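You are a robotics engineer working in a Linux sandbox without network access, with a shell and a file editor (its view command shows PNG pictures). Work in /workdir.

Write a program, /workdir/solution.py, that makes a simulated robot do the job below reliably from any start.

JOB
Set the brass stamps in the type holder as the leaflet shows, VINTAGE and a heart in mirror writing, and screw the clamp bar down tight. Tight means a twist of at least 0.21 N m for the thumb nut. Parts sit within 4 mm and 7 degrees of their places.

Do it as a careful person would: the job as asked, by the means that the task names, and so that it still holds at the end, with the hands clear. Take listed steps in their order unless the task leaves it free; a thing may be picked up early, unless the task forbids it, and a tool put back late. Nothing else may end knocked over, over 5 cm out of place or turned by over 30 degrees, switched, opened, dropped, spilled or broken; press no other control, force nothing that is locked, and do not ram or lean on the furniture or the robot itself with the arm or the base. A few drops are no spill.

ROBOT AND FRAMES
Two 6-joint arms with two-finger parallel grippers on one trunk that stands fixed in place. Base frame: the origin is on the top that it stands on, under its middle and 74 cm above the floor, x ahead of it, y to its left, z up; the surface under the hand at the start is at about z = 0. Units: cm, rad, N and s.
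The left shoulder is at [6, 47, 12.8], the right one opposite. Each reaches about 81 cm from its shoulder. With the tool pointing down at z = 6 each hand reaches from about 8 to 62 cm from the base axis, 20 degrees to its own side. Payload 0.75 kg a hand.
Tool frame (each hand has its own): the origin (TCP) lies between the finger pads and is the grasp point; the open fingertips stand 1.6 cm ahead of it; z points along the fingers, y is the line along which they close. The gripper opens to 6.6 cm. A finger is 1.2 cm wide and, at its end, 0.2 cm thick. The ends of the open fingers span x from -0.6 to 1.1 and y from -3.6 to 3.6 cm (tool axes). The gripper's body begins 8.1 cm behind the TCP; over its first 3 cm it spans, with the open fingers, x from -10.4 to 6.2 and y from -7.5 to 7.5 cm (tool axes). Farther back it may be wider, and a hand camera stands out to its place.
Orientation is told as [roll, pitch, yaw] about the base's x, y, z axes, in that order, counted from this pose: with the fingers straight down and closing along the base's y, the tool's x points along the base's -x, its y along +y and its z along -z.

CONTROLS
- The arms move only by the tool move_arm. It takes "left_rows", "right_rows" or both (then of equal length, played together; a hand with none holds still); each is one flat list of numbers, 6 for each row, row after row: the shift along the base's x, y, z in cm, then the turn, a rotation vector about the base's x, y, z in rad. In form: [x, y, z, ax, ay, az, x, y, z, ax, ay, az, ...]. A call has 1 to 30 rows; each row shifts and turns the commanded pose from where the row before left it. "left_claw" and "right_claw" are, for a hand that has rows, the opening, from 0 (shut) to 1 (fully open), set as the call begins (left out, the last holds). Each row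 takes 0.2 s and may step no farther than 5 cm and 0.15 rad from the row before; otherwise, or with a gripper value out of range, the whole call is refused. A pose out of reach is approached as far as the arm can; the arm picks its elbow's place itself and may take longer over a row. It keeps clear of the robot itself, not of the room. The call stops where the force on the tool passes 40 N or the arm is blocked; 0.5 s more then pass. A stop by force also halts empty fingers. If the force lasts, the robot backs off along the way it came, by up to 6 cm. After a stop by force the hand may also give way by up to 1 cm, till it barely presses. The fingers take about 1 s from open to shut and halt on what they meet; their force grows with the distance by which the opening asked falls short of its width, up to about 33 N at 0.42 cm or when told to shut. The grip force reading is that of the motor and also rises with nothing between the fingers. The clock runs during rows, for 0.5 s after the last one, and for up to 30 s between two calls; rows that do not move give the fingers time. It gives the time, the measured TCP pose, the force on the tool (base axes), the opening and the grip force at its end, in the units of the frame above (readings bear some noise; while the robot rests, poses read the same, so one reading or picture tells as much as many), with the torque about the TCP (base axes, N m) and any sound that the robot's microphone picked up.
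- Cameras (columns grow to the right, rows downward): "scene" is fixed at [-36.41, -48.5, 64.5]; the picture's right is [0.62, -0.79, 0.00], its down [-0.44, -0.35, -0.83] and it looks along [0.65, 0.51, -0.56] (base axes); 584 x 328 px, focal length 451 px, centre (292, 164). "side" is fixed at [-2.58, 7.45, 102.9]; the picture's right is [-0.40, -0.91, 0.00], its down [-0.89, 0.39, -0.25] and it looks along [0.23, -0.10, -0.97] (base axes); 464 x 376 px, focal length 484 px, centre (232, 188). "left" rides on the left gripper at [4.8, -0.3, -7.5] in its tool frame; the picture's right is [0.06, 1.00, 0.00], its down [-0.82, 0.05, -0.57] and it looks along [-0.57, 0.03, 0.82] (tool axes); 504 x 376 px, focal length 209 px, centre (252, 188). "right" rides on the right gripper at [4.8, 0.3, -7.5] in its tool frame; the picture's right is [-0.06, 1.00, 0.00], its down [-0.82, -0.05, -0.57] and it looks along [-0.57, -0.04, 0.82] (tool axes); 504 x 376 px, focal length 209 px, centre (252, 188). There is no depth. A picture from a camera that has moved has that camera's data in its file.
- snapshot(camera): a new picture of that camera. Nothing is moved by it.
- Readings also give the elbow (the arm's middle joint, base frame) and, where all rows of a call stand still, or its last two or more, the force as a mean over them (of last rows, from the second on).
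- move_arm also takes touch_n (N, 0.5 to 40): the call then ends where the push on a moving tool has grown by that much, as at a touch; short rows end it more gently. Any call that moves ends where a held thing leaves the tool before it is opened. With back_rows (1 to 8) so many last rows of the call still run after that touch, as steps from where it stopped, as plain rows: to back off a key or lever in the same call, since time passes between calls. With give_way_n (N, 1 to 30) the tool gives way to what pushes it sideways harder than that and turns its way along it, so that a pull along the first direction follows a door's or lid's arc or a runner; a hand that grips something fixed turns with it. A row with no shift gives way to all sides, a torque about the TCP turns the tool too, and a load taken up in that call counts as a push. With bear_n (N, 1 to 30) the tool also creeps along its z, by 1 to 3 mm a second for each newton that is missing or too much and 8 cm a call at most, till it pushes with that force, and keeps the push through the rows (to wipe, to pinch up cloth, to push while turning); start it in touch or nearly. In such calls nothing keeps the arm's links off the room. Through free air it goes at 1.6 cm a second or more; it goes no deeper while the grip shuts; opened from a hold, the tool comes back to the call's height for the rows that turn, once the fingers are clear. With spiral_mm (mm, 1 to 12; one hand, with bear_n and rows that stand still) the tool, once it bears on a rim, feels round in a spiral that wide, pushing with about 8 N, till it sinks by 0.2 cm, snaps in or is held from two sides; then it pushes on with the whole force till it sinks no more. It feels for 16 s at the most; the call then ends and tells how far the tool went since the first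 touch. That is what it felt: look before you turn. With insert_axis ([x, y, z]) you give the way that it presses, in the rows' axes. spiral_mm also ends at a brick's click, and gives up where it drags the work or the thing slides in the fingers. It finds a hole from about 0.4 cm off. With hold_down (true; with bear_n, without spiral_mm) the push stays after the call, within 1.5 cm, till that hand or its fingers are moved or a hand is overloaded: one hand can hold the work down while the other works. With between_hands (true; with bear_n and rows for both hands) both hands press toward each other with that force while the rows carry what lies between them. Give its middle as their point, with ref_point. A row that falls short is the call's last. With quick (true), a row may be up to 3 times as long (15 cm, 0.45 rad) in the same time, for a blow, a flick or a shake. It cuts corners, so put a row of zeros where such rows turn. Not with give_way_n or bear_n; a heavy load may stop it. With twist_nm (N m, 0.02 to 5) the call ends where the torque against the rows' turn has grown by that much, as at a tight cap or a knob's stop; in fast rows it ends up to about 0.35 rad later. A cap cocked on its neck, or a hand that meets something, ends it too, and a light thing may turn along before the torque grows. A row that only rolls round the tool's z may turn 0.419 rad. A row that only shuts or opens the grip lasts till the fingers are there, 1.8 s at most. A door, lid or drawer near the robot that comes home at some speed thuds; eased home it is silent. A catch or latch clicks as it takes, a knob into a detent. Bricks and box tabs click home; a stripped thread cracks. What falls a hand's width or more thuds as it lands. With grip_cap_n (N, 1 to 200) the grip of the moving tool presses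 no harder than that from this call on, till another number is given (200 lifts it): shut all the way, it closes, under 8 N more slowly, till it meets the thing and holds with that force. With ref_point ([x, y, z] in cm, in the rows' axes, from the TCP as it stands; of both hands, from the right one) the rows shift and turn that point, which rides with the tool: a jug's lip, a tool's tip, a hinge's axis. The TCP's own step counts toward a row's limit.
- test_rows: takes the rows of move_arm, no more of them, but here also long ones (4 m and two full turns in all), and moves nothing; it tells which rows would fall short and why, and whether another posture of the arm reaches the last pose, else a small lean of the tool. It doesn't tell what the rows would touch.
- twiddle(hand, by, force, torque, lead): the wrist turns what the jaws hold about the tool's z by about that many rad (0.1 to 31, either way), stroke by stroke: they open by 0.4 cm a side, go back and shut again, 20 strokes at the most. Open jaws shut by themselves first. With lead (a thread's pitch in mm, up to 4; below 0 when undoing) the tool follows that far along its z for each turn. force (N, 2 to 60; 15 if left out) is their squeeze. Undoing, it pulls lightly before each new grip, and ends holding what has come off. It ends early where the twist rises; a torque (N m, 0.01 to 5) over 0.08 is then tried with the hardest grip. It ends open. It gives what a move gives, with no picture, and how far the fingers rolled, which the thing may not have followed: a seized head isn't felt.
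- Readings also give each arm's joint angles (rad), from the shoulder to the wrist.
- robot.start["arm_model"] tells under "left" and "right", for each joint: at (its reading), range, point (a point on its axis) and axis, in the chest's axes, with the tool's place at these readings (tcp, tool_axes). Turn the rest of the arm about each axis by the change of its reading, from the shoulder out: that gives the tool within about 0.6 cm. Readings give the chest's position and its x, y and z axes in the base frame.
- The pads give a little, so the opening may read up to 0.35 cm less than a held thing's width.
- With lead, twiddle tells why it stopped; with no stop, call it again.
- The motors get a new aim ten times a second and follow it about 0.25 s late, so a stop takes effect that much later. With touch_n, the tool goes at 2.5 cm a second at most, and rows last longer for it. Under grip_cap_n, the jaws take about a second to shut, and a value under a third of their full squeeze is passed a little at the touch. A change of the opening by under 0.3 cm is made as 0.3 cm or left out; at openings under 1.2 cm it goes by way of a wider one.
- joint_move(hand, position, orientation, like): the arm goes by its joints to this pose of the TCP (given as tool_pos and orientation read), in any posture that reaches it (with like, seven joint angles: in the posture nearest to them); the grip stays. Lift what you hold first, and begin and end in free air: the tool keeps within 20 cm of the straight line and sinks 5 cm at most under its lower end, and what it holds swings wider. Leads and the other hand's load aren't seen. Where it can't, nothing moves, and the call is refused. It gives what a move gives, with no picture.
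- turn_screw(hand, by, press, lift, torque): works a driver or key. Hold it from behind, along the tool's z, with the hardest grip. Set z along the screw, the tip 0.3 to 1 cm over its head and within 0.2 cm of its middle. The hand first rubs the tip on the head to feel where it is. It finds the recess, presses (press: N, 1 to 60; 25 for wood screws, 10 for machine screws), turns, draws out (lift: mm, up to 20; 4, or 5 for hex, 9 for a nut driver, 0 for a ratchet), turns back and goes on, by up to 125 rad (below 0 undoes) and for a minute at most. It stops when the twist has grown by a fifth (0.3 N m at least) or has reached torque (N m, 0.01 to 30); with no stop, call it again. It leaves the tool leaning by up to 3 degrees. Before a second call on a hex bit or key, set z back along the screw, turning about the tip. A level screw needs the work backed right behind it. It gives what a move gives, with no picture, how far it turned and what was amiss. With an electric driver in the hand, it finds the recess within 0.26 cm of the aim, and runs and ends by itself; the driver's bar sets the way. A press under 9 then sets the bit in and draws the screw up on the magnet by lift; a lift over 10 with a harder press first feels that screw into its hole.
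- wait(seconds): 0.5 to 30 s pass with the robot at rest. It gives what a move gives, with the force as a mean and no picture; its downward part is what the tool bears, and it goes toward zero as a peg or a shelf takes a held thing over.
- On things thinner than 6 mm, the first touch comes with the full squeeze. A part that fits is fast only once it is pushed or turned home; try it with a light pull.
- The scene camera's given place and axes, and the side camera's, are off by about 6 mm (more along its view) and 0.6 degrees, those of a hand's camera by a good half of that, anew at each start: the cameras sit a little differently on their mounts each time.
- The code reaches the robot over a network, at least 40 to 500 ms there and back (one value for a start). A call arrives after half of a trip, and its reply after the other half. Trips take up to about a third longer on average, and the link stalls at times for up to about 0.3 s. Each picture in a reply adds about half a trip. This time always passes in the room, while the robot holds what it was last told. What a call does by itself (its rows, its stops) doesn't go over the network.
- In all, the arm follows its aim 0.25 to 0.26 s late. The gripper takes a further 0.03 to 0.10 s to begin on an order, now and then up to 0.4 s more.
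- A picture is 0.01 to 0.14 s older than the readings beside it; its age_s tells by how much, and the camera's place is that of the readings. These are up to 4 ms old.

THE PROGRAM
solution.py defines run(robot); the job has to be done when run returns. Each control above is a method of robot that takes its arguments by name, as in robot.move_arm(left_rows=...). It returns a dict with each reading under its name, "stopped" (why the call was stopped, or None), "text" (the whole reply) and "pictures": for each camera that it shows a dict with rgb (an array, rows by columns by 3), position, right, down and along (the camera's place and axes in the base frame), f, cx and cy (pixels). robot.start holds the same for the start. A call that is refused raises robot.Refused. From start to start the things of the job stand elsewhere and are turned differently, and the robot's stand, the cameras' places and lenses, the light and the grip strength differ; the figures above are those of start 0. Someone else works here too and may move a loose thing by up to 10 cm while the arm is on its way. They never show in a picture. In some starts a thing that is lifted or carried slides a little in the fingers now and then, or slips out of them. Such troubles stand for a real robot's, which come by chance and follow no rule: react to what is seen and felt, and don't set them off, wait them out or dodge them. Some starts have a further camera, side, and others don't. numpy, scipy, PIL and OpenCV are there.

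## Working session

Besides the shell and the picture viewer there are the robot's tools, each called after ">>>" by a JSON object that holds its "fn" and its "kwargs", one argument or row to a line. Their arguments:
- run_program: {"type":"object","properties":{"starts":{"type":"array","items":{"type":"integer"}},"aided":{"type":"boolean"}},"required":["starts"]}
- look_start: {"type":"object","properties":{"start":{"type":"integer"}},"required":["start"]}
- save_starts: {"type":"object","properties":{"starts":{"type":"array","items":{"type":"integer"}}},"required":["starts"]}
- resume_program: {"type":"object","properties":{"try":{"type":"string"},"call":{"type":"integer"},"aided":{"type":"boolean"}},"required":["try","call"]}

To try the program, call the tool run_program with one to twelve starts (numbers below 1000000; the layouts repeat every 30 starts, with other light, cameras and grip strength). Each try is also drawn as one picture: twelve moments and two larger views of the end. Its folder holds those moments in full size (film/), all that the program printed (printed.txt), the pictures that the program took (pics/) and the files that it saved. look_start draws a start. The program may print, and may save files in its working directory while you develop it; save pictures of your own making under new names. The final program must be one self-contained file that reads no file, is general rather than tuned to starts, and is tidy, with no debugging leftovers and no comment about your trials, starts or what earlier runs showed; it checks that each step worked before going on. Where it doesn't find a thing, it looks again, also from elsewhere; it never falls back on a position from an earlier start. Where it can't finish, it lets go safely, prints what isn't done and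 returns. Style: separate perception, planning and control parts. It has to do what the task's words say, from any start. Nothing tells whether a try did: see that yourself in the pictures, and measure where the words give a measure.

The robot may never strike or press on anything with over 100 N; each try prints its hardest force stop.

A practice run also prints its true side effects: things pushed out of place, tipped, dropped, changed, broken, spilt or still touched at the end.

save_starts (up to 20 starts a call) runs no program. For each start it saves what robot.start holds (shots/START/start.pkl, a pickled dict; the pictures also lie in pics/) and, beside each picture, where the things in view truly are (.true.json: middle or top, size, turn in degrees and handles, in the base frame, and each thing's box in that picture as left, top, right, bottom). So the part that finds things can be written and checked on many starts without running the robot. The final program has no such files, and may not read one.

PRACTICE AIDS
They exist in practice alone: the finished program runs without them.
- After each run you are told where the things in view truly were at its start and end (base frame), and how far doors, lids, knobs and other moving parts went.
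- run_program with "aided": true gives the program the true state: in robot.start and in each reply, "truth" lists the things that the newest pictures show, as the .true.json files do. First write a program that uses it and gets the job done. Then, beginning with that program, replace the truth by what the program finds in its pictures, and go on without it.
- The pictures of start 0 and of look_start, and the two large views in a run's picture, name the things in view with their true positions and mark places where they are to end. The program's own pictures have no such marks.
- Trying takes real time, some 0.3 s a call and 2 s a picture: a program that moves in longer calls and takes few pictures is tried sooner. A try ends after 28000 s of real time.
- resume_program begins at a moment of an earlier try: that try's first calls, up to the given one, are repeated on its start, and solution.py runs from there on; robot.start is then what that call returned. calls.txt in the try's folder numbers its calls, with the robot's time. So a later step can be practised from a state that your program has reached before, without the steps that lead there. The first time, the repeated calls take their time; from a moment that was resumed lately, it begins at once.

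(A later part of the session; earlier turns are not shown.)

```bash
cd /workdir && cat src/b_control.py src/f_hand.py devtrace.py src/z_dev.py; cat tmp/h6.py tmp/h7.py tmp/h4.py
```

```text
# ----------------------------------------------------------------------------------------------
# Control
# ----------------------------------------------------------------------------------------------

FULL_OPENING = 6.6


class Trouble(Exception):
    """A step did not work out."""


class Arm:
    """Moves one arm by joint angles.

    A joint rests behind its command by a sag and by a dead band from friction. Both grow with the
    lever of the hand's weight; what is left over is learnt from where the arm comes to rest.
    """
    SAG_PER_CM = np.array([0, 0.55, 0.15, 0.5, 0.2, 0]) / 1000
    BAND = np.array([5.1, 1.0, 7.6, 2.0, 1.8, 6.1]) / 1000
    BAND_PER_CM = np.array([0, 0.24, 0.03, 0.3, 0.2, 0]) / 1000
    LEAST_STEP = np.array([0.7, 0.8, 1.0, 2.0, 1.7, 6.0]) / 1000
    START_SAG = 0.85

    def __init__(self, robot, hand):
        self.robot, self.hand = robot, hand
        self.read(robot.start)
        self.command = tool_pose(forward(hand, self.q)[:3, 3] + self.START_SAG * Z)
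        self.side = np.zeros(6)
        self.learnt = np.c_[[0, 0.007, -0.003, 0, -0.003, 0], np.zeros(6)]
        self.doubt = np.diag(np.repeat([0.006, 0.0015, 0.25, 0.002], [6, 6, 3, 3])) ** 2

    def read(self, reply):
        self.q = joint_angles(self.hand, tool_pose(reply[self.hand + '_tool_pos'], *reply[self.hand + '_orientation']))
        self.width = reply[self.hand + '_width']
        self.reply = reply

    def aim(self, q, side):
        """The command that brings the joints to q from these sides; side 0 leaves a joint at rest."""
        tool, axes, joints = arm_frames(self.hand, q)
        lever = np.cross(axes, tool[:3, 3] - joints)[:, 2]
        band = self.BAND + self.BAND_PER_CM * np.abs(lever) + self.learnt[:, 1]
        return forward(self.hand, q + self.SAG_PER_CM * lever + self.learnt[:, 0] + side * band)

    def lose_command(self):
        """The robot has changed the command by itself: guess it, and let the next free moves correct the guess."""
        self.command = self.aim(self.q, np.zeros(6))
        self.doubt[12:, 12:] += np.diag(np.repeat([0.6, 0.03], 3)) ** 2

    def learn(self, expected, distance):
        """Kalman step for the joints' offsets and bands, and for the command (its place, and its turn in tool axes)."""
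        tool, axes, joints = arm_frames(self.hand, self.q)
        jacobian = np.hstack([np.cross(axes, tool[:3, 3] - joints), axes @ tool[:3, :3]]).T
        rows = np.abs(self.side)[:, None] * np.hstack([np.eye(6), np.diag(self.side), -np.linalg.pinv(jacobian)])
        self.doubt += np.diag(np.repeat([0.0008 + 0.003 * distance, 0.0003 + 0.001 * distance, 0], 6)) ** 2
        spread = rows @ self.doubt @ rows.T + np.eye(6) * 0.003 ** 2
        gain, limit = self.doubt @ rows.T @ np.linalg.inv(spread), 2.5 * np.sqrt(np.diag(spread))
        step = gain @ np.clip(expected - self.q, -limit, limit)
        self.doubt -= gain @ rows @ self.doubt
        self.learnt += step[:12].reshape(2, 6).T
        self.command = pose(self.command[:3, 3] + step[12:15], self.command[:3, :3] @ rot(step[15:]))

    def send(self, rows, opening=None, **options):
        """Play the rows. Returns why they were not played to the end, or None."""
        if opening is not None:
            options[self.hand + '_claw'] = float(np.clip(opening / FULL_OPENING, 0, 1))
        for first in range(0, len(rows), 30):
            options[self.hand + '_rows'] = [float(value) for row in rows[first:first + 30] for value in row]
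            try:
                self.read(self.robot.move_arm(**options))
            except self.robot.Refused as refusal:
                raise Trouble(f'a move of the {self.hand} arm was refused: {refusal}') from refusal
            if self.reply['stopped'] or 'out of reach' in self.reply['text']:
                self.lose_command()
                return self.reply['stopped'] or 'out of reach'
        for row in rows:
            self.command = twisted(self.command, row, self.command[:3, 3])
        return None

    def follow(self, path, opening=None, pace=3.0, free=True, **options):
        """Run through a list of joint angles at pace cm a row. free: the hand will touch nothing."""
        start = at = self.q
        aims = [self.command]
        for q in path:
            moving = np.abs(q - at) > self.LEAST_STEP
            side = np.where(moving, np.sign(q - at), 0 if len(aims) == 1 else self.side)
            if len(aims) == 1:
                aims.append(self.aim(at, side))
            at, self.side = np.where(moving, q, at), side
            aims.append(self.aim(at, side))
        rows = []
        for before, after in zip(aims, aims[1:]):
            step = difference(before, after)
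            count = math.ceil(max(np.linalg.norm(step[:3]) / pace, np.linalg.norm(step[3:]) / 0.14, 1))
            rows += [step / count] * count
        rows[-1:] = [rows[-1] * 0.7, rows[-1] * 0.3]
        stopped = self.send(rows, opening, **options)
        if free and not stopped:
            self.learn(at, min(1.0, np.linalg.norm(at - start)))
        return stopped

    def grip(self, opening):
        return self.send([np.zeros(6)] * 2, opening)

    def roll(self, angle):
        """Roll the wrist on from where it was told to be. Returns the upward torque on the tool."""
        stopped = self.send([np.r_[0, 0, 0, angle * self.command[:3, 2]], np.zeros(6), np.zeros(6)])
        if stopped:
            raise Trouble(f'the {self.hand} wrist was stopped: {stopped}')
        return self.reply[self.hand + '_torque'][2]


# ----------------------------------------------------------------------------------------------
# Control: an arm guided by its camera
# ----------------------------------------------------------------------------------------------

class Hand:
    """An arm with its camera and its load, moved to true poses in the scene."""

    def __init__(self, robot, side, scene):
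        self.robot, self.side, self.scene = robot, side, scene
        self.arm, self.load, self.shut = Arm(robot, side), None, False
        self.home = tool_pose((26, 46 * SIDE[side], 20))

    @property
    def offsets(self):
        return self.scene.registration.offsets(self.side)

    @property
    def q(self):
        return self.arm.q + self.offsets

    @property
    def tool(self):
        return forward(self.side, self.q)

    def follow(self, path, **options):
        stopped = self.arm.follow([q - self.offsets for q in path], **options)
        if stopped:
            raise Trouble(f'the {self.side} arm was stopped: {stopped}')

    def move(self, tool, **options):
        """Go straight to a pose."""
        self.follow(joint_path(self.side, self.q, joint_angles(self.side, tool)), **options)

    def travel(self, tool, opening=None):
        """Go to a raised pose, round whatever is in the way."""
        if self.scene.leaflet is None:
            return self.move(tool, opening=opening)
        self.follow(route(self.side, self.q, joint_angles(self.side, tool), max(opening or 0, self.arm.width),
                          obstacles(self.scene), self.load and self.load.corners()), opening=opening)

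    def go_home(self):
        self.travel(self.home)

    def settle(self, tool, tolerance):
        """Go to a pose nearby, and correct until the tool is there; the height may be less exact."""
        for _ in range(6):
            miss = difference(self.tool, tool)
            if np.linalg.norm(miss[:3] * (1, 1, 0.5)) < tolerance and np.linalg.norm(miss[3:]) < 0.02:
                break
            self.move(tool)

    def grip(self, opening):
        self.arm.grip(opening)
        self.shut = opening == 0

    def release(self, gap):
        """Open the fingers by this much and back off."""
        self.grip(self.arm.width + gap)
        self.load = None
        back = joint_angles(self.side, backed_off(self.tool, 2.5))
        self.follow([back] + joint_path(self.side, back, joint_angles(self.side, hovering(self.tool))))

    def lift(self):
        """Go straight up to the height for travel."""
        self.move(shifted(self.tool, max(1.0, TRAVEL_HEIGHT - self.tool[2, 3]) * Z), free=False)

    def withdraw(self):
        """Get clear of the work after a setback, keeping only a load that is still held."""
        if self.load:
            self.grip(0)
            if abs(self.arm.width - self.load.grasp.width) > 0.6:
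                self.load = None
        if self.tool[2, 3] > TRAVEL_HEIGHT - 1:
            return
        if self.load:
            self.lift()
        else:
            self.release(1.2 if self.shut else 0.0)

    def picture(self):
        return View(self.robot.snapshot(camera=self.side)['pictures'][self.side], self.side, self.arm.q, self.arm.width)

    def look(self):
        """A picture of the room, placed by the arm's readings. It also tells how the load sits."""
        view, registration = self.picture(), self.scene.registration
        view.mask_fingers(registration.mounts[self.side])
        view.rgb *= self.scene.gains.get(self.side, 1)
        if self.load:
            self.load.in_sight = self.load.follow(view)
            view.blank(view.free, self.load.corners(0.15), 2)
        registration.place(view)
        return view


"""dev only: tracing by monkeypatching"""
import numpy as np, time
np.set_printoptions(precision=2, suppress=True, linewidth=900)
TN={**{k:f'letter {k.lower()} stamp' for k in 'VINTAGELH'},'heart':'heart stamp','bar':'blue clamp bar','nut':'thumb nut'}
def install(G, robot, out):
    Job, Hand, Load, Scene, Arm = (G[k] for k in 'Job Hand Load Scene Arm'.split())
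    inverse, difference, flat_pose, yaw_of = (G[k] for k in 'inverse difference flat_pose yaw_of'.split())
    count=lambda: robot.i if 'i' in robot.__dict__ else len(robot.log)
    def say(*a): print('%4d'%count(), *a, file=out, flush=True)
    G['print']=lambda *a:(say('!!!!',*a),print('[%d]'%count(),*a))
    def truth():
        T={}
        for e in [robot.start]+[l[2] for l in robot.log[:count()]]:
            for t in e.get('truth') or []: T[t['name']]=t
        return T
    tp=lambda t:flat_pose(*t['centre'],np.radians(t['yaw']))
    P=lambda F:'%s yaw %.0f tilt %.0f'%(F[:3,3],np.degrees(yaw_of(F)),np.degrees(G['tilt_of'](F)))
    def rel(sc,n):
        s=n+' '+(P(inverse(sc.holder)@sc.parts[n]) if n in sc.parts else 'unknown'); T=truth()
        if TN[n] in T: R=inverse(tp(T['type holder']))@tp(T[TN[n]]); s+=' | true %s z %.2f yaw %.0f tilt %s'%(R[:2,3],T[TN[n]]['centre'][2]-1.12,np.degrees(yaw_of(R)),T[TN[n]]['tilt'])
        return s
    def wrap(cls,name,before=None,after=None):
        f=getattr(cls,name,None)
        if f is None: return
        def g(s,*a,**k):
            if before: before(s,*a,**k)
            r=f(s,*a,**k)
            if after: after(s,r,*a,**k)
            return r
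        setattr(cls,name,g)
    stock=lambda sc:'sought %s unknown %s'%(sc.sought,[u[:2].round(0).tolist() for u in sc.unknown])
    def surveyed(s,r): say('survey done: holder',P(s.scene.holder),stock(s.scene))
    wrap(Job,'survey',lambda s:say('survey'),surveyed)
    def inspected(s,r,p):
        say('inspected',p,stock(s.scene))
        for n,F in s.scene.parts.items():
            if np.linalg.norm(F[:3,3]-p)<4: say('     ',P(F),'|',rel(s.scene,n))
    wrap(Job,'inspect',None,inspected)
    lean=lambda T:round(np.degrees(np.arccos(min(1,-T[2,2]))))
    wrap(Job,'pick',lambda s,h,n,m:say('PICK',n,h.side,P(m.frame),'lean',lean(m.frame@m.grasp.tool),'open %.1f cost %.1f'%(m.opening,m.cost),'->',P(m.target) if m.target is not None else 'seat'),
         lambda s,r,h,n,m:say('   held',h.load.frame[:3,3],'want',inverse(m.grasp.tool)[:3,3],'w',h.arm.width,'f',h.arm.reply[h.side+'_grasp_force']))
    wrap(Job,'check',None,lambda s,r,h,n,F,**k:say('   check',rel(s.scene,n)))
    wrap(Job,'lower',None,lambda s,r,h,seat,o,tol:say('   lower',o,'at',s.offset_from(h,seat),r,'F',h.arm.reply[h.side+'_wrist_force']))
    wrap(Job,'line_up',None,lambda s,r,h,seat,o:say('   lined',s.offset_from(h,seat)-o))
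    def releasing(h,gap):
        if h.load: say('   release',P(inverse(h.scene.holder)@h.tool@h.load.frame),'F',h.arm.reply[h.side+'_wrist_force'])
    wrap(Hand,'release',releasing)
    def reviewed(s,r,names):
        for n in names: say('   review',rel(s.scene,n))
    wrap(Job,'review',None,reviewed)
    wrap(Job,'stroke',None,lambda s,r,h,g,roll,screwing=True:screwing and say('   stroke %.1f Tz'%s.turned,h.arm.reply[h.side+'_torque'][2],'w',h.arm.width,(inverse(s.scene.holder)@h.tool)[:3,3],'F',h.arm.reply[h.side+'_wrist_force']))
    T=[]
    wrap(Arm,'roll',None,lambda s,r,a:T.append(r))
    def gently(s,r,h,high,idle): say('   gently %.1f'%s.turned,'%.3f'%r,'idle %.2f'%np.median(idle),np.array(T),(inverse(s.scene.holder)@h.tool)[:3,3]); T.clear()
    wrap(Job,'screw_gently',None,gently)
    fit=G['fit_edges']; last=[]
    def fe(*a):
        r=fit(*a); last.append(r); del last[:-20]; return r
    G['fit_edges']=fe
    old=[]
    def following(s,v): last.clear(); old[:]=[s.frame.copy()]
    wrap(Load,'follow',following,lambda s,r,v:say('      in hand',r,'fit %s sup %.2f'%((difference(old[0],last[0][0])*[1,1,1,57,57,57])[[0,2,4]],last[0][1]),'' if np.abs(difference(old[0],s.frame)/[.15,1,.15,1,.05,1]).max()<1 else 'SLID %s'%(difference(old[0],s.frame)*[1,1,1,57,57,57])[[0,2,4]],'wide %.2f'%max(l[1] for l in last) if len(last)>1 else ''))
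    H=[]
    def tracking(s,v): H[:]=[s.holder]
    def tracked(s,r,v):
        d=difference(H[0],s.holder)
        if not r or np.abs(d[:2]).max()>.12: say('      track',r,v.support,d[[0,1,5]])
    wrap(Scene,'track',tracking,tracked)
    C={}
    def confirming(s,n,vs,*a,**k): C[n]=s.parts[n]
    def confirmed(s,r,n,vs,*a,**k):
        d=difference(C[n],s.parts[n])
        if not r or np.abs(d[:2]).max()>.25 or n in('bar','nut'): say('      confirm',n,r,d[[0,1,5]],'%.2f'%last[-1][1] if last else '')
    wrap(Scene,'confirm',confirming,confirmed)


_run = run
def run(robot):
    import sys, traceback; sys.path.insert(0, '/workdir')
    from devlog import Logged
    robot = Logged(robot)
    out = open('trace.txt', 'w')
    try:
        import devtrace
        devtrace.install(globals(), robot, out)
        _run(robot)
    except Exception:
        print(traceback.format_exc()[-900:])
    finally:
        robot.dump(); out.close()
"""collect (scene, view) at each track call of a run"""
import sys,importlib.util,pickle,copy; sys.path.insert(0,'/workdir')
import devlog,numpy as np
folder=sys.argv[1]
spec=importlib.util.spec_from_file_location('old',folder+'/solution.py'); old=importlib.util.module_from_spec(spec); sys.modules['old']=old; spec.loader.exec_module(old)
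robot=devlog.Replay(folder); job=old.Job(robot); D=[]; tr=old.Scene.track
def track(s,v):
    p=old.apply(old.inverse(s.holder),v.tool[:3,3])
    if abs(p[1])<3 and -8<p[0]<17: D.append((robot.i,copy.deepcopy(s),copy.deepcopy(v)))
    return tr(s,v)
old.Scene.track=track
try: job.work()
except devlog.End as e: print(e)
pickle.dump(D,open('/tmp/tracks_%s.pkl'%folder.split('/')[1],'wb')); print(len(D))
import sys,pickle,copy,glob; sys.path.insert(0,'/workdir')
import numpy as np
np.set_printoptions(precision=2,suppress=True,linewidth=200,sign=' ',floatmode='fixed')
import core; sys.modules['old']=core
from core import *
def fit(sc,v,bias,spread,radii):
    reg=copy.deepcopy(sc.registration); reg.x[21:23]+=sc.holder[:2,:2]@bias
    b=sc.masked(v,0.0); reg.loosen(v.hand,spread); reg.absorb([b],radii)
    tool=forward(v.hand,v.q+reg.offsets(v.hand)); t0=forward(v.hand,v.q+sc.registration.offsets(v.hand))
    return (apply(inverse(reg.frame('holder'))@tool,FINGERTIP)-apply(inverse(sc.holder)@t0,FINGERTIP))[:2],b.support['holder']
for f in sys.argv[1:]:
  for i,sc,v in pickle.load(open(f,'rb')):
    rel=inverse(sc.holder)@v.tool; s='%3d x %5.1f z %3.1f yaw %4.0f'%(i,rel[0,3],rel[2,3],np.degrees(yaw_of(rel)))
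    for spread,radii in ((0.08,(8,5,3,2,2)),(0.3,(10,10,7,5,3,2,2))):
        R=[fit(sc,v,np.array([b,0]),spread,radii) for b in (-.3,0,.3)]
        s+=' | %s %s'%(np.array([r[0][0] for r in R]),' '.join('%d'%r[1][0] for r in R))
    print(s)
import glob,re,pickle,sys,os,numpy as np; sys.path.insert(0,'/workdir')
from core import *
np.set_printoptions(precision=2,suppress=True,linewidth=200,sign=' ',floatmode='fixed')
R=[]
for f in sorted(glob.glob(sys.argv[1]+'/trace.txt')):
    t=open(f).read(); d=os.path.dirname(f)
    if not os.path.exists(d+'/log.pkl'): continue
    for blk in t.split('PICK ')[1:]:
        h=blk.split('\n')[0]
        if not(h.startswith('nut') and 'seat' in h): continue
        m=re.findall(r'(\d+) +lined \[([^\]]*)\]',blk); st=re.search(r'stroke.*F \[([^\]]*)\]',blk); g=re.findall(r'gently (\S+) (\S+)',blk)
        if not(m and st): continue
        m=m[-1]; start,log,_=pickle.load(open(d+'/log.pkl','rb')); n=int(m[0])
        k=max(i for i in range(n) if log[i][0]=='snapshot'); T={x['name']:x for x in log[k][2].get('truth') or []}
        if 'thumb nut' not in T or 'type holder' not in T: continue
        mv=lambda i:[l[2] for l in log[:i] if l[0]=='move_arm'][-1]; side=h.split()[1]
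        H=flat_pose(*T['type holder']['centre'],np.radians(T['type holder']['yaw']))
        p=np.array(T['thumb nut']['centre'])+np.array(mv(n)[side+'_tool_pos'])-mv(k)[side+'_tool_pos']
        e=apply(inverse(H),p)-[-5.5,0,0]; e[2]=p[2]-5.1; e-=np.array(m[1].split(),float)
        a=(mv(n)[side+'_orientation'][2]+np.pi-yaw_of(H)+np.pi)%(2*np.pi)-np.pi
        turns=[float(a_) for a_,b in g if float(b)>.1]
        R.append((round(np.degrees(a)),d[5:8]+d[14:],rot(-a*Z)@e,float(st.group(1).split(',')[2]),turns[0] if turns else 0))
for r in sorted(R,key=lambda r:r[0]): print(*r)
E=np.array([r[2] for r in R]); print(len(E),E.mean(0),E.std(0))
```

```bash
cd /workdir && cat src/c_vision.py; grep -n "def nut_tool" -A28 src/e_plan.py
```

```text
# ----------------------------------------------------------------------------------------------
# Perception: pictures and edge models
# ----------------------------------------------------------------------------------------------

LIGHT = np.array([1.0, 1.0, 1.0]) / 3
WARM = np.array([1.0, 0.0, -1.0])
FINGERTIP = np.array([0.27, 0.0, 1.5])
# Corners of one finger (x, y outward from its pad, z) in the tool frame.
FINGER_END = np.array([[0.85, 0, 1.6], [-0.3, 0, 1.6], [0.85, 0.25, 1.6], [-0.3, 0.25, 1.6], [1.9, 2.6, -3.5],
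                       [-2.6, 0.6, -5.2], [-2.6, 2.6, -5.5]])
FINGER_ROOT = np.array([[1.9, 2.6, -3.5], [2.5, 0.8, -4.3], [2.5, 2.6, -4.3], [2.4, 2.6, -5.4], [-2.6, 0.6, -5.2],
                        [-2.6, 2.6, -5.5], [1.5, 2.6, -7], [-2, 0.7, -7.5], [1.5, 0.7, -7]])


def both_fingers(points, width):
    return [points * [1, sign, 1] + [0, sign * width / 2, 0] for sign in (-1, 1)]


class View:
    """One picture of a hand camera. `camera` is its pose in the frame in which things are sought."""

    def __init__(self, picture, hand, q, width):
        self.hand, self.q, self.width = hand, q, width
        self.focal = picture['f']
        self.centre = np.array([picture['cx'], picture['cy']]) - 0.5
        self.rgb = cv2.GaussianBlur(picture['rgb'].astype(np.float32), (0, 0), 0.6)
        self.glare = self.rgb[..., 0] > 248
        self.free = np.zeros(self.rgb.shape[:2], np.uint8)
        self.free[2:-2, 2:-2] = 1
        self.camera = self.tool = np.eye(4)

    def blank(self, image, corners, margin):
        """Zero the part of an image that shows the solid with these corners."""
        if np.mean((corners - self.camera[:3, 3]) @ self.camera[:3, 2]) > 1:
            hull = cv2.convexHull(self.project(corners).round().astype(np.int32))
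            cv2.fillConvexPoly(image, hull, 0)
            cv2.polylines(image, [hull], True, 0, 2 * margin + 1)

    def mask_fingers(self, mount):
        self.camera = mount
        for corners in both_fingers(FINGER_END, self.width) + both_fingers(FINGER_ROOT, self.width):
            self.blank(self.free, corners, 2)

    def project(self, points):
        local = (points - self.camera[:3, 3]) @ self.camera[:3, :3]
        return self.focal * local[..., :2] / np.maximum(local[..., 2:], 0.3) + self.centre

    def at(self, pixels):
        """Colours at a 2-D array of pixels, and which of them show the room rather than the fingers."""
        pixels = pixels.astype(np.float32)
        return (cv2.remap(self.rgb, pixels, None, cv2.INTER_LINEAR, borderMode=cv2.BORDER_REPLICATE),
                cv2.remap(self.free, pixels, None, cv2.INTER_NEAREST) > 0)


def line(start, end, high, channel, spacing, facing=Z, hidden=0 * Z):
    """Samples on an edge; the colour channel is higher on the side that `high` points to.

    The edge shows when the face with the normal `facing` does, and that with the normal `hidden` does not.
    """
    start, end = np.array(start, float), np.array(end, float)
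    count = max(1, round(np.linalg.norm(end - start) / spacing))
    return [np.r_[start + (end - start) * (k + 0.5) / count, unit(end - start), high, channel, facing, hidden]
            for k in range(count)]


class Edges:
    """Sample points on the edges of a thing, in its own frame. Boxes (low, high corner) can hide them."""

    def __init__(self, lines, boxes=()):
        columns = np.split(np.vstack(lines), 6, axis=1)
        self.points, self.along, self.high, self.channel, self.facing, self.hidden = columns
        self.boxes = [np.array(box, float) for box in boxes]

    def visible(self, eye):
        rays = eye - self.points + 1e-9
        towards = unit(rays)
        seen = ((towards * self.facing).sum(1) > 0.05) & ((towards * self.hidden).sum(1) <= 0.05)
        for low, high in self.boxes:
            one, other = (low + 0.02 - self.points) / rays, (high - 0.02 - self.points) / rays
            seen &= np.maximum(one, other).min(1) < np.maximum(np.minimum(one, other).max(1), 0)
        return seen


def match_edges(view, edges, frame, radius):
    """Look for each visible edge sample within radius pixels of where the frame puts it.

    Returns the samples' places, how their pixels move across the edge per cm, the offsets found
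    (pixels) and the number of samples that should have been seen.
    """
    eye, axes = view.camera[:3, 3], view.camera[:3, :3]
    points = apply(frame, edges.points)
    pixels = view.project(points)
    keep = edges.visible(apply(inverse(frame), eye)) & view.at(pixels[None])[1][0] & ((points - eye) @ axes[:, 2] > 1)
    if not keep.any():
        return points[keep], points[keep], np.zeros(0), 0
    points, pixels = points[keep], pixels[keep]
    normal = np.cross(points - eye, edges.along[keep] @ frame[:3, :3].T)
    normal *= np.where((normal * (edges.high[keep] @ frame[:3, :3].T)).sum(1) < 0, -1, 1)[:, None]
    normal /= np.linalg.norm(normal @ axes[:, :2], axis=1)[:, None] + 1e-9
    slope = normal * view.focal / ((points - eye) @ axes[:, 2])[:, None]

    step, reach = max(0.5, radius / 12), (1 if radius < 6 else 2)
    count = round(radius / step) + reach + 1
    offsets = np.arange(-count, count + 1) * step
    colours, free = view.at(pixels[:, None] + offsets[:, None] * (normal @ axes[:, :2])[:, None])
    change = colours[:, 2 * reach:] - colours[:, :-2 * reach]
    channel = edges.channel[keep]
    rise = np.where(channel.any(1)[:, None], np.einsum('nkc,nc->nk', change, channel), np.linalg.norm(change, axis=2))
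    offsets = offsets[reach:-reach]
    peak = (rise[:, 1:-1] >= rise[:, :-2]) & (rise[:, 1:-1] >= rise[:, 2:]) & free[:, reach + 1:-reach - 1]
    score = np.where(peak, rise[:, 1:-1], 0) / (1 + (offsets[1:-1] / radius) ** 2)
    best, rows = score.argmax(1) + 1, np.arange(len(points))
    left, top, right = rise[rows, best - 1], rise[rows, best], rise[rows, best + 1]
    offset = offsets[best] + step * 0.5 * (left - right) / np.minimum(left - 2 * top + right, -1e-6)
    found = score.max(1) > 2.5
    return points[found], slope[found], offset[found], len(points)


def twist_rows(points, slope, pivot):
    """How the samples' pixels move when the thing is shifted and turned about the pivot."""
    return np.hstack([slope, np.cross(points - pivot, slope)])


def edge_weights(offset, radius):
    spread = max(radius / 3, 0.7)
    return 1 / (spread ** 2 + offset ** 2)


def finger_edges(width):
    lines = []
    for sign, ends in zip((-1, 1), both_fingers(np.array(
            [[0.828, 0.194, 1.561], [1.583, 1.812, -2.2], [-0.192, 0.015, 1.331], [-2.215, 0.575, -4.141],
             [0.622, -0.002, 1.516], [-0.081, -0.009, 1.497]]), width)):
        lines += [line(ends[0], ends[1], X, LIGHT, 0.3, -Z), line(ends[2], ends[3], -sign * Y, LIGHT, 0.3, -Z),
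                  line(ends[4], ends[5], -sign * Y, LIGHT, 0.25, -Z)]
    return Edges(lines)


def find_mount(hand, views):
    """Pose of a hand's camera in the tool frame, from pictures of its fingers at several openings."""
    tilt, roll = math.radians(35), rot(-0.0596 * SIDE[hand] * Z)
    axes = np.array([Y, [-math.cos(tilt), 0, -math.sin(tilt)], [-math.sin(tilt), 0, math.cos(tilt)]]).T
    built = pose(roll @ [4.8, 0, -7.5], roll @ axes)
    prior, twist = np.diag(1 / np.array([0.28, 0.28, 0.4, 0.005, 0.005, 0.005]) ** 2), np.zeros(6)
    models = [finger_edges(view.width) for view in views]
    for radius in (30, 30, 30, 20, 20, 20, 10, 10, 5, 5, 3, 3, 2, 2):
        matrix, vector = prior.copy(), -prior @ twist
        for view, edges in zip(views, models):
            view.camera = twisted(built, twist, built[:3, 3])
            points, slope, offset, _ = match_edges(view, edges, np.eye(4), radius)
            rows = -twist_rows(points, slope, view.camera[:3, 3])
            weighted = rows.T * edge_weights(offset, radius)
            matrix, vector = matrix + weighted @ rows, vector + weighted @ offset
        twist = twist + np.linalg.solve(matrix, vector)
    return twisted(built, twist, built[:3, 3])


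# ----------------------------------------------------------------------------------------------
# Perception: board, holder and the arms' true poses
# ----------------------------------------------------------------------------------------------

# The board's frame lies on the mat, x along its length. The holder's frame lies on the mat under
# its middle, x toward the stop and y toward the top of the letters.
MAT_LEVEL = 1.12
BOARD_HALF, MAT_HALF = np.array([31.0, 14.0]), np.array([30.4, 13.4])
PLATE_ENDS, PLATE_HALF, PLATE_FOOT, PLATE_TOP = (-7.97, 16.39), 3.185, 0.1, 1.35
RAIL_START, RAIL_INNER, RAIL_OUTER, RAIL_TOP = -1.66, 1.28, 2.0, 2.3
STOP_FACE, STOP_END = 15.01, 16.24
HOLDER_BOXES = [((PLATE_ENDS[0], -PLATE_HALF, 0), (PLATE_ENDS[1], PLATE_HALF, PLATE_TOP)),
                ((RAIL_START, RAIL_INNER, 0), (PLATE_ENDS[1], RAIL_OUTER, RAIL_TOP)),
                ((RAIL_START, -RAIL_OUTER, 0), (PLATE_ENDS[1], -RAIL_INNER, RAIL_TOP)),
                ((STOP_FACE, -RAIL_OUTER, 0), (PLATE_ENDS[1], RAIL_OUTER, RAIL_TOP)),
                ((-16.4, -1.1, 0.2), (PLATE_ENDS[0], 1.1, 2.4))]


def mat_edges(channel):
    a, b = MAT_HALF
    return Edges([line((-a, s * b, 0), (a, s * b, 0), s * Y, channel, 1.0) for s in (-1, 1)]
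                 + [line((s * a, -b, 0), (s * a, b, 0), s * X, channel, 1.0) for s in (-1, 1)])


def holder_edges(with_rails):
    (rear, front), lines = PLATE_ENDS, []
    for s in (-1, 1):
        for x, y, outward in ((rear, 0.8, -X), (front, RAIL_OUTER, X)):
            lines += [((x, s * PLATE_HALF, PLATE_TOP), (x, s * y, PLATE_TOP), -outward, LIGHT, 0.4, Z, outward),
                      ((x, s * PLATE_HALF, PLATE_FOOT), (x, s * y, PLATE_FOOT), -outward, LIGHT, 0.4, outward)]
        lines += [((rear, s * PLATE_HALF, PLATE_TOP), (front, s * PLATE_HALF, PLATE_TOP), -s * Y, LIGHT, 0.6),
                  ((STOP_END, 0, RAIL_TOP), (STOP_END, s * RAIL_OUTER, RAIL_TOP), -X, LIGHT, 0.5, Z, X)]
        if with_rails:
            inner, outer = (s * RAIL_INNER, RAIL_TOP), (s * RAIL_OUTER, RAIL_TOP)
            lines += [((RAIL_START, *inner), (STOP_FACE, *inner), s * Y, LIGHT, 0.7),
                      ((RAIL_START, *outer), (STOP_END, *outer), -s * Y, LIGHT, 0.7),
                      ((RAIL_START, *inner), (RAIL_START, *outer), X, LIGHT, 0.3),
                      ((STOP_FACE, 0, RAIL_TOP), (STOP_FACE, *inner), X, LIGHT, 0.4)]
    return Edges([line(*entry) for entry in lines], HOLDER_BOXES)


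COARSE_EDGES = {'board': mat_edges(LIGHT), 'holder': holder_edges(False)}
FINE_EDGES = {'board': mat_edges(WARM), 'holder': holder_edges(True)}


def grid_of(xs, ys, level):
    xs, ys = np.meshgrid(xs, ys, indexing='ij')
    return np.dstack([xs, ys, np.full_like(xs, level)])


def blend(views, places, falloff=4):
    """What the pictures show at a 2-D array of places, the nearer pictures counting more; nan where unseen."""
    total, weight = 0, 0
    for view in views:
        colours, free = view.at(view.project(places))
        share = (free / np.linalg.norm(places - view.camera[:3, 3], axis=2) ** falloff)[..., None]
        total, weight = total + colours * share, weight + share
    with np.errstate(invalid='ignore'):
        return total / weight


def top_view(views, level):
    """The pictures blended into one map of the table. Returns the cells' places and their colours."""
    places = grid_of(np.arange(4, 58, 0.5), np.arange(-52, 52, 0.5), level)
    return places, blend(views, places)


def best_placement(places, features, regions, yaws):
    """Slide and turn a pattern over feature maps. regions(x, y) gives (high, low) areas for each map."""
    cell = places[1, 0, 0] - places[0, 0, 0]
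    xs, ys = np.meshgrid(*[np.arange(-34, 34.01, cell)] * 2, indexing='ij')
    maps = [np.nan_to_num(feature - np.nanmedian(feature)).astype(np.float32) for feature in features]
    results = []
    for yaw in yaws:
        areas = regions(xs * math.cos(yaw) + ys * math.sin(yaw), ys * math.cos(yaw) - xs * math.sin(yaw))
        score = sum(cv2.filter2D(feature, -1, high / high.sum() - low / low.sum(), borderType=cv2.BORDER_CONSTANT)
                    for feature, (high, low) in zip(maps, areas))
        results.append((score.max(), *places[np.unravel_index(score.argmax(), score.shape)][:2], yaw))
    return np.array(max(results)[1:])


def find_board(places, colours, band):
    """The mat lies across the front of the robot, and a band inside its edge is darker than one outside."""
    def regions(x, y):
        outside = np.maximum(np.abs(x) - MAT_HALF[0], np.abs(y) - MAT_HALF[1])
        return [((outside > 0) & (outside < band), (outside < 0) & (outside > -band))]
    light = colours @ LIGHT
    light = np.clip(light / np.nanmedian(light), 0.55, 1.0)
    return best_placement(places, [light], regions, np.radians(np.arange(-120, -59, 2)))


def find_holder(places, colours, channel):
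    """The holder is a plate with a red handle at one end. It stands out in blue when empty, and in green when full."""
    def regions(x, y):
        plate = np.maximum(np.abs(x - np.mean(PLATE_ENDS)) - np.ptp(PLATE_ENDS) / 2, np.abs(y) - PLATE_HALF)
        handle = np.maximum(np.abs(x + 13.3) - 3.1, np.abs(y) - 1.0)
        return [(plate < 0, (plate > 0) & (plate < 1.5)), (handle < 0, (handle > 0.5) & (handle < 2))]
    logs = np.log(colours + 10)
    features = [logs[..., channel], logs[..., 0] - logs[..., 1]]
    return best_placement(places, features, regions, np.radians(np.arange(0, 360, 3)))


class Registration:
    """Joint estimate of the board, the holder and what each arm's readings miss.

    For an arm the unknowns are six joint offsets and a turn of its camera about the fingertips;
    for the board and the holder x, y and yaw. Each picture also gets a small pose error of its own.
    """
    SLOTS = {'left': slice(0, 9), 'right': slice(9, 18), 'board': slice(18, 21), 'holder': slice(21, 24)}
    ARM_SPREAD = [0.03, 0.02, 0.02, 0.06, 0.05, 0.06, 0.008, 0.008, 0.008]
    PICTURE_SPREAD = np.array([0.06, 0.06, 0.06, 0.003, 0.003, 0.003])

    def __init__(self):
        self.mounts = {}
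        self.x = np.zeros(24)
        information = np.diag(np.array(self.ARM_SPREAD * 2 + [3, 3, 0.1] * 2) ** -2.0)
        for hand, side in SIDE.items():
            # The readings are off by degrees in direction, but only by millimetres in place.
            tool, axes, joints = arm_frames(hand, joint_angles(hand, tool_pose((30, 15 * side, 10))))
            rows = np.zeros((3, 24))
            rows[:, self.SLOTS[hand]][:, :6] = np.cross(axes, tool[:3, 3] - joints).T
            information += rows.T @ rows / 0.5 ** 2
        self.covariance = np.linalg.inv(information)

    def offsets(self, hand):
        return self.x[self.SLOTS[hand]][:6]

    def frame(self, name):
        x, y, yaw = self.x[self.SLOTS[name]]
        return flat_pose(x, y, MAT_LEVEL, yaw)

    def restarted(self, views, board, holder):
        """A new estimate from pictures of the whole table, given a rough x, y and yaw of board and holder."""
        result = copy.deepcopy(self)
        result.x[18:] = *board, *holder
        result.covariance[18:, 18:] += np.diag([3, 3, 0.1] * 2) ** 2
        result.absorb(views, (24, 24, 16, 16, 10, 10, 6, 6, 4, 3, 2, 2))
        return result

    def loosen(self, hand, spread):
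        """Allow for the arm's errors having changed a little, and the holder having shifted by about this much."""
        self.covariance[self.SLOTS[hand], self.SLOTS[hand]] += np.eye(9) * 0.0004 ** 2
        self.covariance[self.SLOTS['holder'], self.SLOTS['holder']] += np.diag([spread, spread, spread / 12]) ** 2

    def place(self, view, error=np.zeros(6)):
        """Set the poses of the view's tool and camera. Returns how the camera moves with the arm's unknowns."""
        values = self.x[self.SLOTS[view.hand]]
        tool, axes, joints = arm_frames(view.hand, view.q + values[:6])
        pivot = apply(tool, FINGERTIP)
        view.tool = twisted(tool, error, pivot)
        view.camera = view.tool @ twisted(self.mounts[view.hand], np.r_[0, 0, 0, values[6:]], FINGERTIP)
        return np.block([[np.cross(axes, pivot - joints).T, np.zeros((3, 3))], [axes.T, tool[:3, :3]]])

    def equations(self, view, error, radius):
        """Normal equations of one picture in the 24 unknowns and its own error."""
        by_arm = self.place(view, error)
        matrix = np.diag(np.r_[np.zeros(24), self.PICTURE_SPREAD ** -2.0])
        vector = np.r_[np.zeros(24), -error / self.PICTURE_SPREAD ** 2]
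        view.support = {}
        for name, edges in (FINE_EDGES if radius < 5 else COARSE_EDGES).items():
            frame = self.frame(name)
            points, slope, offset, expected = match_edges(view, edges, frame, radius)
            view.support[name] = (int(np.sum(np.abs(offset) < 1)), expected)
            rows = np.zeros((len(offset), 30))
            rows[:, 24:] = -twist_rows(points, slope, apply(view.tool, FINGERTIP))
            rows[:, self.SLOTS[view.hand]] = rows[:, 24:] @ by_arm
            rows[:, self.SLOTS[name]] = twist_rows(points, slope, frame[:3, 3])[:, [0, 1, 5]]
            weighted = rows.T * edge_weights(offset, radius) / 3
            matrix, vector = matrix + weighted @ rows, vector + weighted @ offset
        return matrix, vector

    def absorb(self, views, radii):
        """Refine the estimate with new pictures, searching for edges within each radius in turn."""
        start, prior = self.x.copy(), np.linalg.inv(self.covariance)
        errors = [np.zeros(6) for _ in views]
        for radius in radii:
            total, pull, own = prior.copy(), prior @ (start - self.x), []
            for view, error in zip(views, errors):
                matrix, vector = self.equations(view, error, radius)
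                own.append(np.linalg.solve(matrix[24:, 24:], np.c_[matrix[24:, :24], vector[24:]]))
                total += matrix[:24, :24] - matrix[:24, 24:] @ own[-1][:, :24]
                pull += vector[:24] - matrix[:24, 24:] @ own[-1][:, 24]
            step = np.linalg.solve(total, pull)
            self.x += step
            errors = [error + terms[:, 24] - terms[:, :24] @ step for error, terms in zip(errors, own)]
        self.covariance = np.linalg.inv(total)
        for view, error in zip(views, errors):
            self.place(view, error)


def support_of(name, views):
    """The share of the board's or the holder's edges that were found in registered pictures."""
    found, expected = np.sum([view.support[name] for view in views], axis=0)
    return found / max(expected, 1)


207:def nut_tool(hand, holder, grasp_tool, height, roll):
208-    """The tool pose that holds the nut on the stud's axis at a height, with the wrist at this roll."""
209-    def turned(angle):
210-        return holder @ flat_pose(STUD, 0, height, angle) @ grasp_tool
211-    return turned(joint_angles(hand, turned(0))[5] - roll)
212-
213-
214-def screwing_range(hand, tool, boxes):
215-    """The longest stretch of the wrist's roll over which the hand is free, with the tool in this place."""
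216-    def is_free(roll):
217-        rolled = forward(hand, [*joint_angles(hand, tool)[:5], roll])
218-        return reachable(hand, rolled) and clearance(backed_off(rolled, 0.6), 4.0, boxes) > 0.3
219-
220-    stretches = [list(rolls) for free, rolls in itertools.groupby(np.linspace(-2.75, 2.75, 23), is_free) if free]
221-    return max(((rolls[0], rolls[-1]) for rolls in stretches), key=np.ptp, default=(0, 0))
222-
223-
224-class Planner:
225-    """Finds the next move of one part: to its seat, or else to a place from where it takes the fewest moves."""
226-
227-    def __init__(self, scene, name, least_room=0.1):
228-        self.scene, self.name, self.least_room = scene, name, least_room
229-        self.boxes = obstacles(scene, name)
230-        self.spots, self.ways = self.free_spots(), {}
231-        self.seat_costs = [{hand: self.seat_cost(hand, grasp) for hand in SIDE} for grasp in setting_grasps(name)]
232-
233-    def free_spots(self):
234-        """Roomy places on the mat or the table, with a cost for each; some that both hands reach are among them."""
235-        places = grid_of(np.arange(13, 42, 1.0), np.arange(-40, 41, 1.0), 0.0).reshape(-1, 3)
```

```bash
cd /workdir && ls /tmp/*.pkl; ls runs | tail -12; ./py tmp/h7.py /tmp/tracks_038_start419.pkl 2>&1 | tail -70
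```

```text
/tmp/tracks_038_start419.pkl
034_start424
034_start425
034_start426
034_start427
034_start428
034_start429
034_start430
034_start431
035_start419
036_start419
037_start419
038_start419
122 x  14.4 z 9.1 yaw  180 | [ 0.30 -0.00 -0.30] 62 60 61 | [ 0.30 -0.00 -0.30] 62 60 61
125 x  13.8 z 5.5 yaw -180 | [ 0.30  0.00 -0.30] 52 49 52 | [ 0.30  0.00 -0.30] 52 49 51
130 x  14.3 z 9.2 yaw -180 | [ 0.04  0.00 -0.04] 75 75 74 | [ 0.01  0.00 -0.01] 75 75 75
140 x  12.3 z 9.1 yaw -180 | [ 0.30  0.00 -0.30] 66 68 66 | [ 0.30  0.00 -0.30] 66 68 66
143 x  11.9 z 5.2 yaw  180 | [ 0.30 -0.02 -0.30] 51 52 51 | [ 0.13 -0.03 -0.11] 52 52 51
154 x  12.6 z 9.4 yaw  180 | [ 0.05 -0.01 -0.08] 83 84 84 | [-0.01 -0.02 -0.03] 84 84 84
163 x  11.0 z 8.8 yaw  180 | [ 0.30  0.00 -0.30] 61 62 62 | [ 0.30  0.00 -0.30] 61 62 62
166 x  10.6 z 5.3 yaw -180 | [ 0.17 -0.01 -0.24] 50 56 50 | [ 0.00 -0.02 -0.15] 56 56 51
172 x  11.2 z 9.0 yaw  180 | [ 0.18 -0.01 -0.12] 73 84 78 | [ 0.01 -0.01 -0.03] 84 84 84
183 x   8.7 z 9.1 yaw    1 | [ 0.24  0.08 -0.18] 96 96 83 | [ 0.18  0.16  0.13] 96 96 96
186 x   8.3 z 5.6 yaw   -0 | [ 0.22  0.07 -0.14] 91 94 85 | [ 0.16  0.12  0.09] 92 94 94
192 x   9.3 z 9.2 yaw   -0 | [ 0.16 -0.00 -0.15] 153 149 150 | [ 0.03 -0.00 -0.03] 149 149 150
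203 x   7.1 z 8.9 yaw   -0 | [ 0.12 -0.09 -0.19] 61 80 79 | [-0.10 -0.12 -0.15] 80 80 78
206 x   6.6 z 5.5 yaw    0 | [ 0.16 -0.03 -0.16] 67 68 70 | [-0.03 -0.05 -0.08] 68 68 68
217 x   7.4 z 9.3 yaw    0 | [ 0.13 -0.00 -0.12] 127 132 135 | [ 0.02 -0.00 -0.02] 133 133 132
226 x   4.9 z 8.9 yaw    0 | [ 0.14 -0.01 -0.13] 58 62 61 | [ 0.01 -0.01 -0.03] 62 62 60
229 x   4.2 z 5.4 yaw    0 | [ 0.16  0.00 -0.13] 52 53 55 | [ 0.03  0.01 -0.02] 53 53 54
234 x   4.7 z 9.4 yaw    0 | [ 0.12 -0.01 -0.12] 110 111 112 | [ 0.01 -0.01 -0.03] 112 111 111
243 x   3.1 z 9.0 yaw -180 | [ 0.21 -0.02 -0.21] 68 79 74 | [-0.02 -0.03 -0.05] 80 80 80
246 x   2.5 z 5.2 yaw  180 | [ 0.22  0.01 -0.22] 57 69 61 | [ 0.03  0.02 -0.10] 69 69 64
257 x   2.7 z 9.8 yaw  180 | [ 0.22  0.00 -0.21] 92 105 99 | [ 0.01 -0.00 -0.02] 105 105 105
328 x   1.3 z 9.0 yaw -180 | [ 0.20  0.00 -0.20] 64 77 71 | [ 0.01 -0.00 -0.04] 77 77 73
331 x   0.9 z 5.3 yaw -180 | [ 0.23  0.01 -0.24] 49 64 60 | [ 0.02  0.01 -0.15] 60 63 61
336 x   1.6 z 9.0 yaw  180 | [ 0.23 -0.03 -0.23] 90 105 101 | [-0.02 -0.04 -0.07] 105 105 104
345 x   7.6 z 8.6 yaw  -16 | [ 0.17  0.04 -0.12] 120 118 116 | [ 0.08  0.06  0.04] 120 119 117
347 x   0.9 z 8.6 yaw -151 | [ 0.22 -0.07 -0.15] 109 121 123 | [-0.07 -0.09 -0.10] 120 120 122
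353 x  -6.4 z 8.5 yaw  131 | [ 0.29 -0.06 -0.21] 69 74 76 | [-0.09 -0.14 -0.16] 78 77 75
366 x  -5.8 z 8.0 yaw  180 | [ 0.09  0.02 -0.21] 74 63 72 | [ 0.05 -0.18 -0.19] 74 73 73
370 x  -5.7 z 5.1 yaw  180 | [ 0.12  0.04 -0.25] 70 74 76 | [ 0.06 -0.22 -0.23] 72 76 76
376 x  -5.7 z 8.5 yaw  179 | [ 0.08 -0.01 -0.26] 100 103 103 | [-0.21 -0.23 -0.24] 103 103 103
402 x  -5.6 z 9.9 yaw    6 | [ 0.30  0.02 -0.30] 37 39 36 | [ 0.30  0.02 -0.30] 37 39 36
405 x  -5.4 z 5.2 yaw    6 | [ 0.30 -0.00 -0.30] 29 32 30 | [ 0.30 -0.00 -0.30] 29 32 30
413 x  -5.4 z 9.7 yaw   57 | [ 0.30 -0.01 -0.30] 61 71 60 | [ 0.00 -0.01 -0.02] 71 71 71
416 x  -5.4 z 9.7 yaw    6 | [ 0.30  0.01 -0.30] 43 49 40 | [ 0.02  0.01 -0.00] 49 49 49
523 x   7.2 z 8.5 yaw  -24 | [ 0.23  0.03 -0.23] 110 109 103 | [ 0.05  0.03  0.02] 109 110 109
525 x   0.8 z 8.6 yaw -159 | [ 0.23 -0.05 -0.24] 111 117 114 | [-0.05 -0.06 -0.08] 118 117 119
531 x  -5.8 z 8.6 yaw  123 | [ 0.12  0.02 -0.30] 60 61 46 | [ 0.04  0.03  0.01] 61 61 61
```

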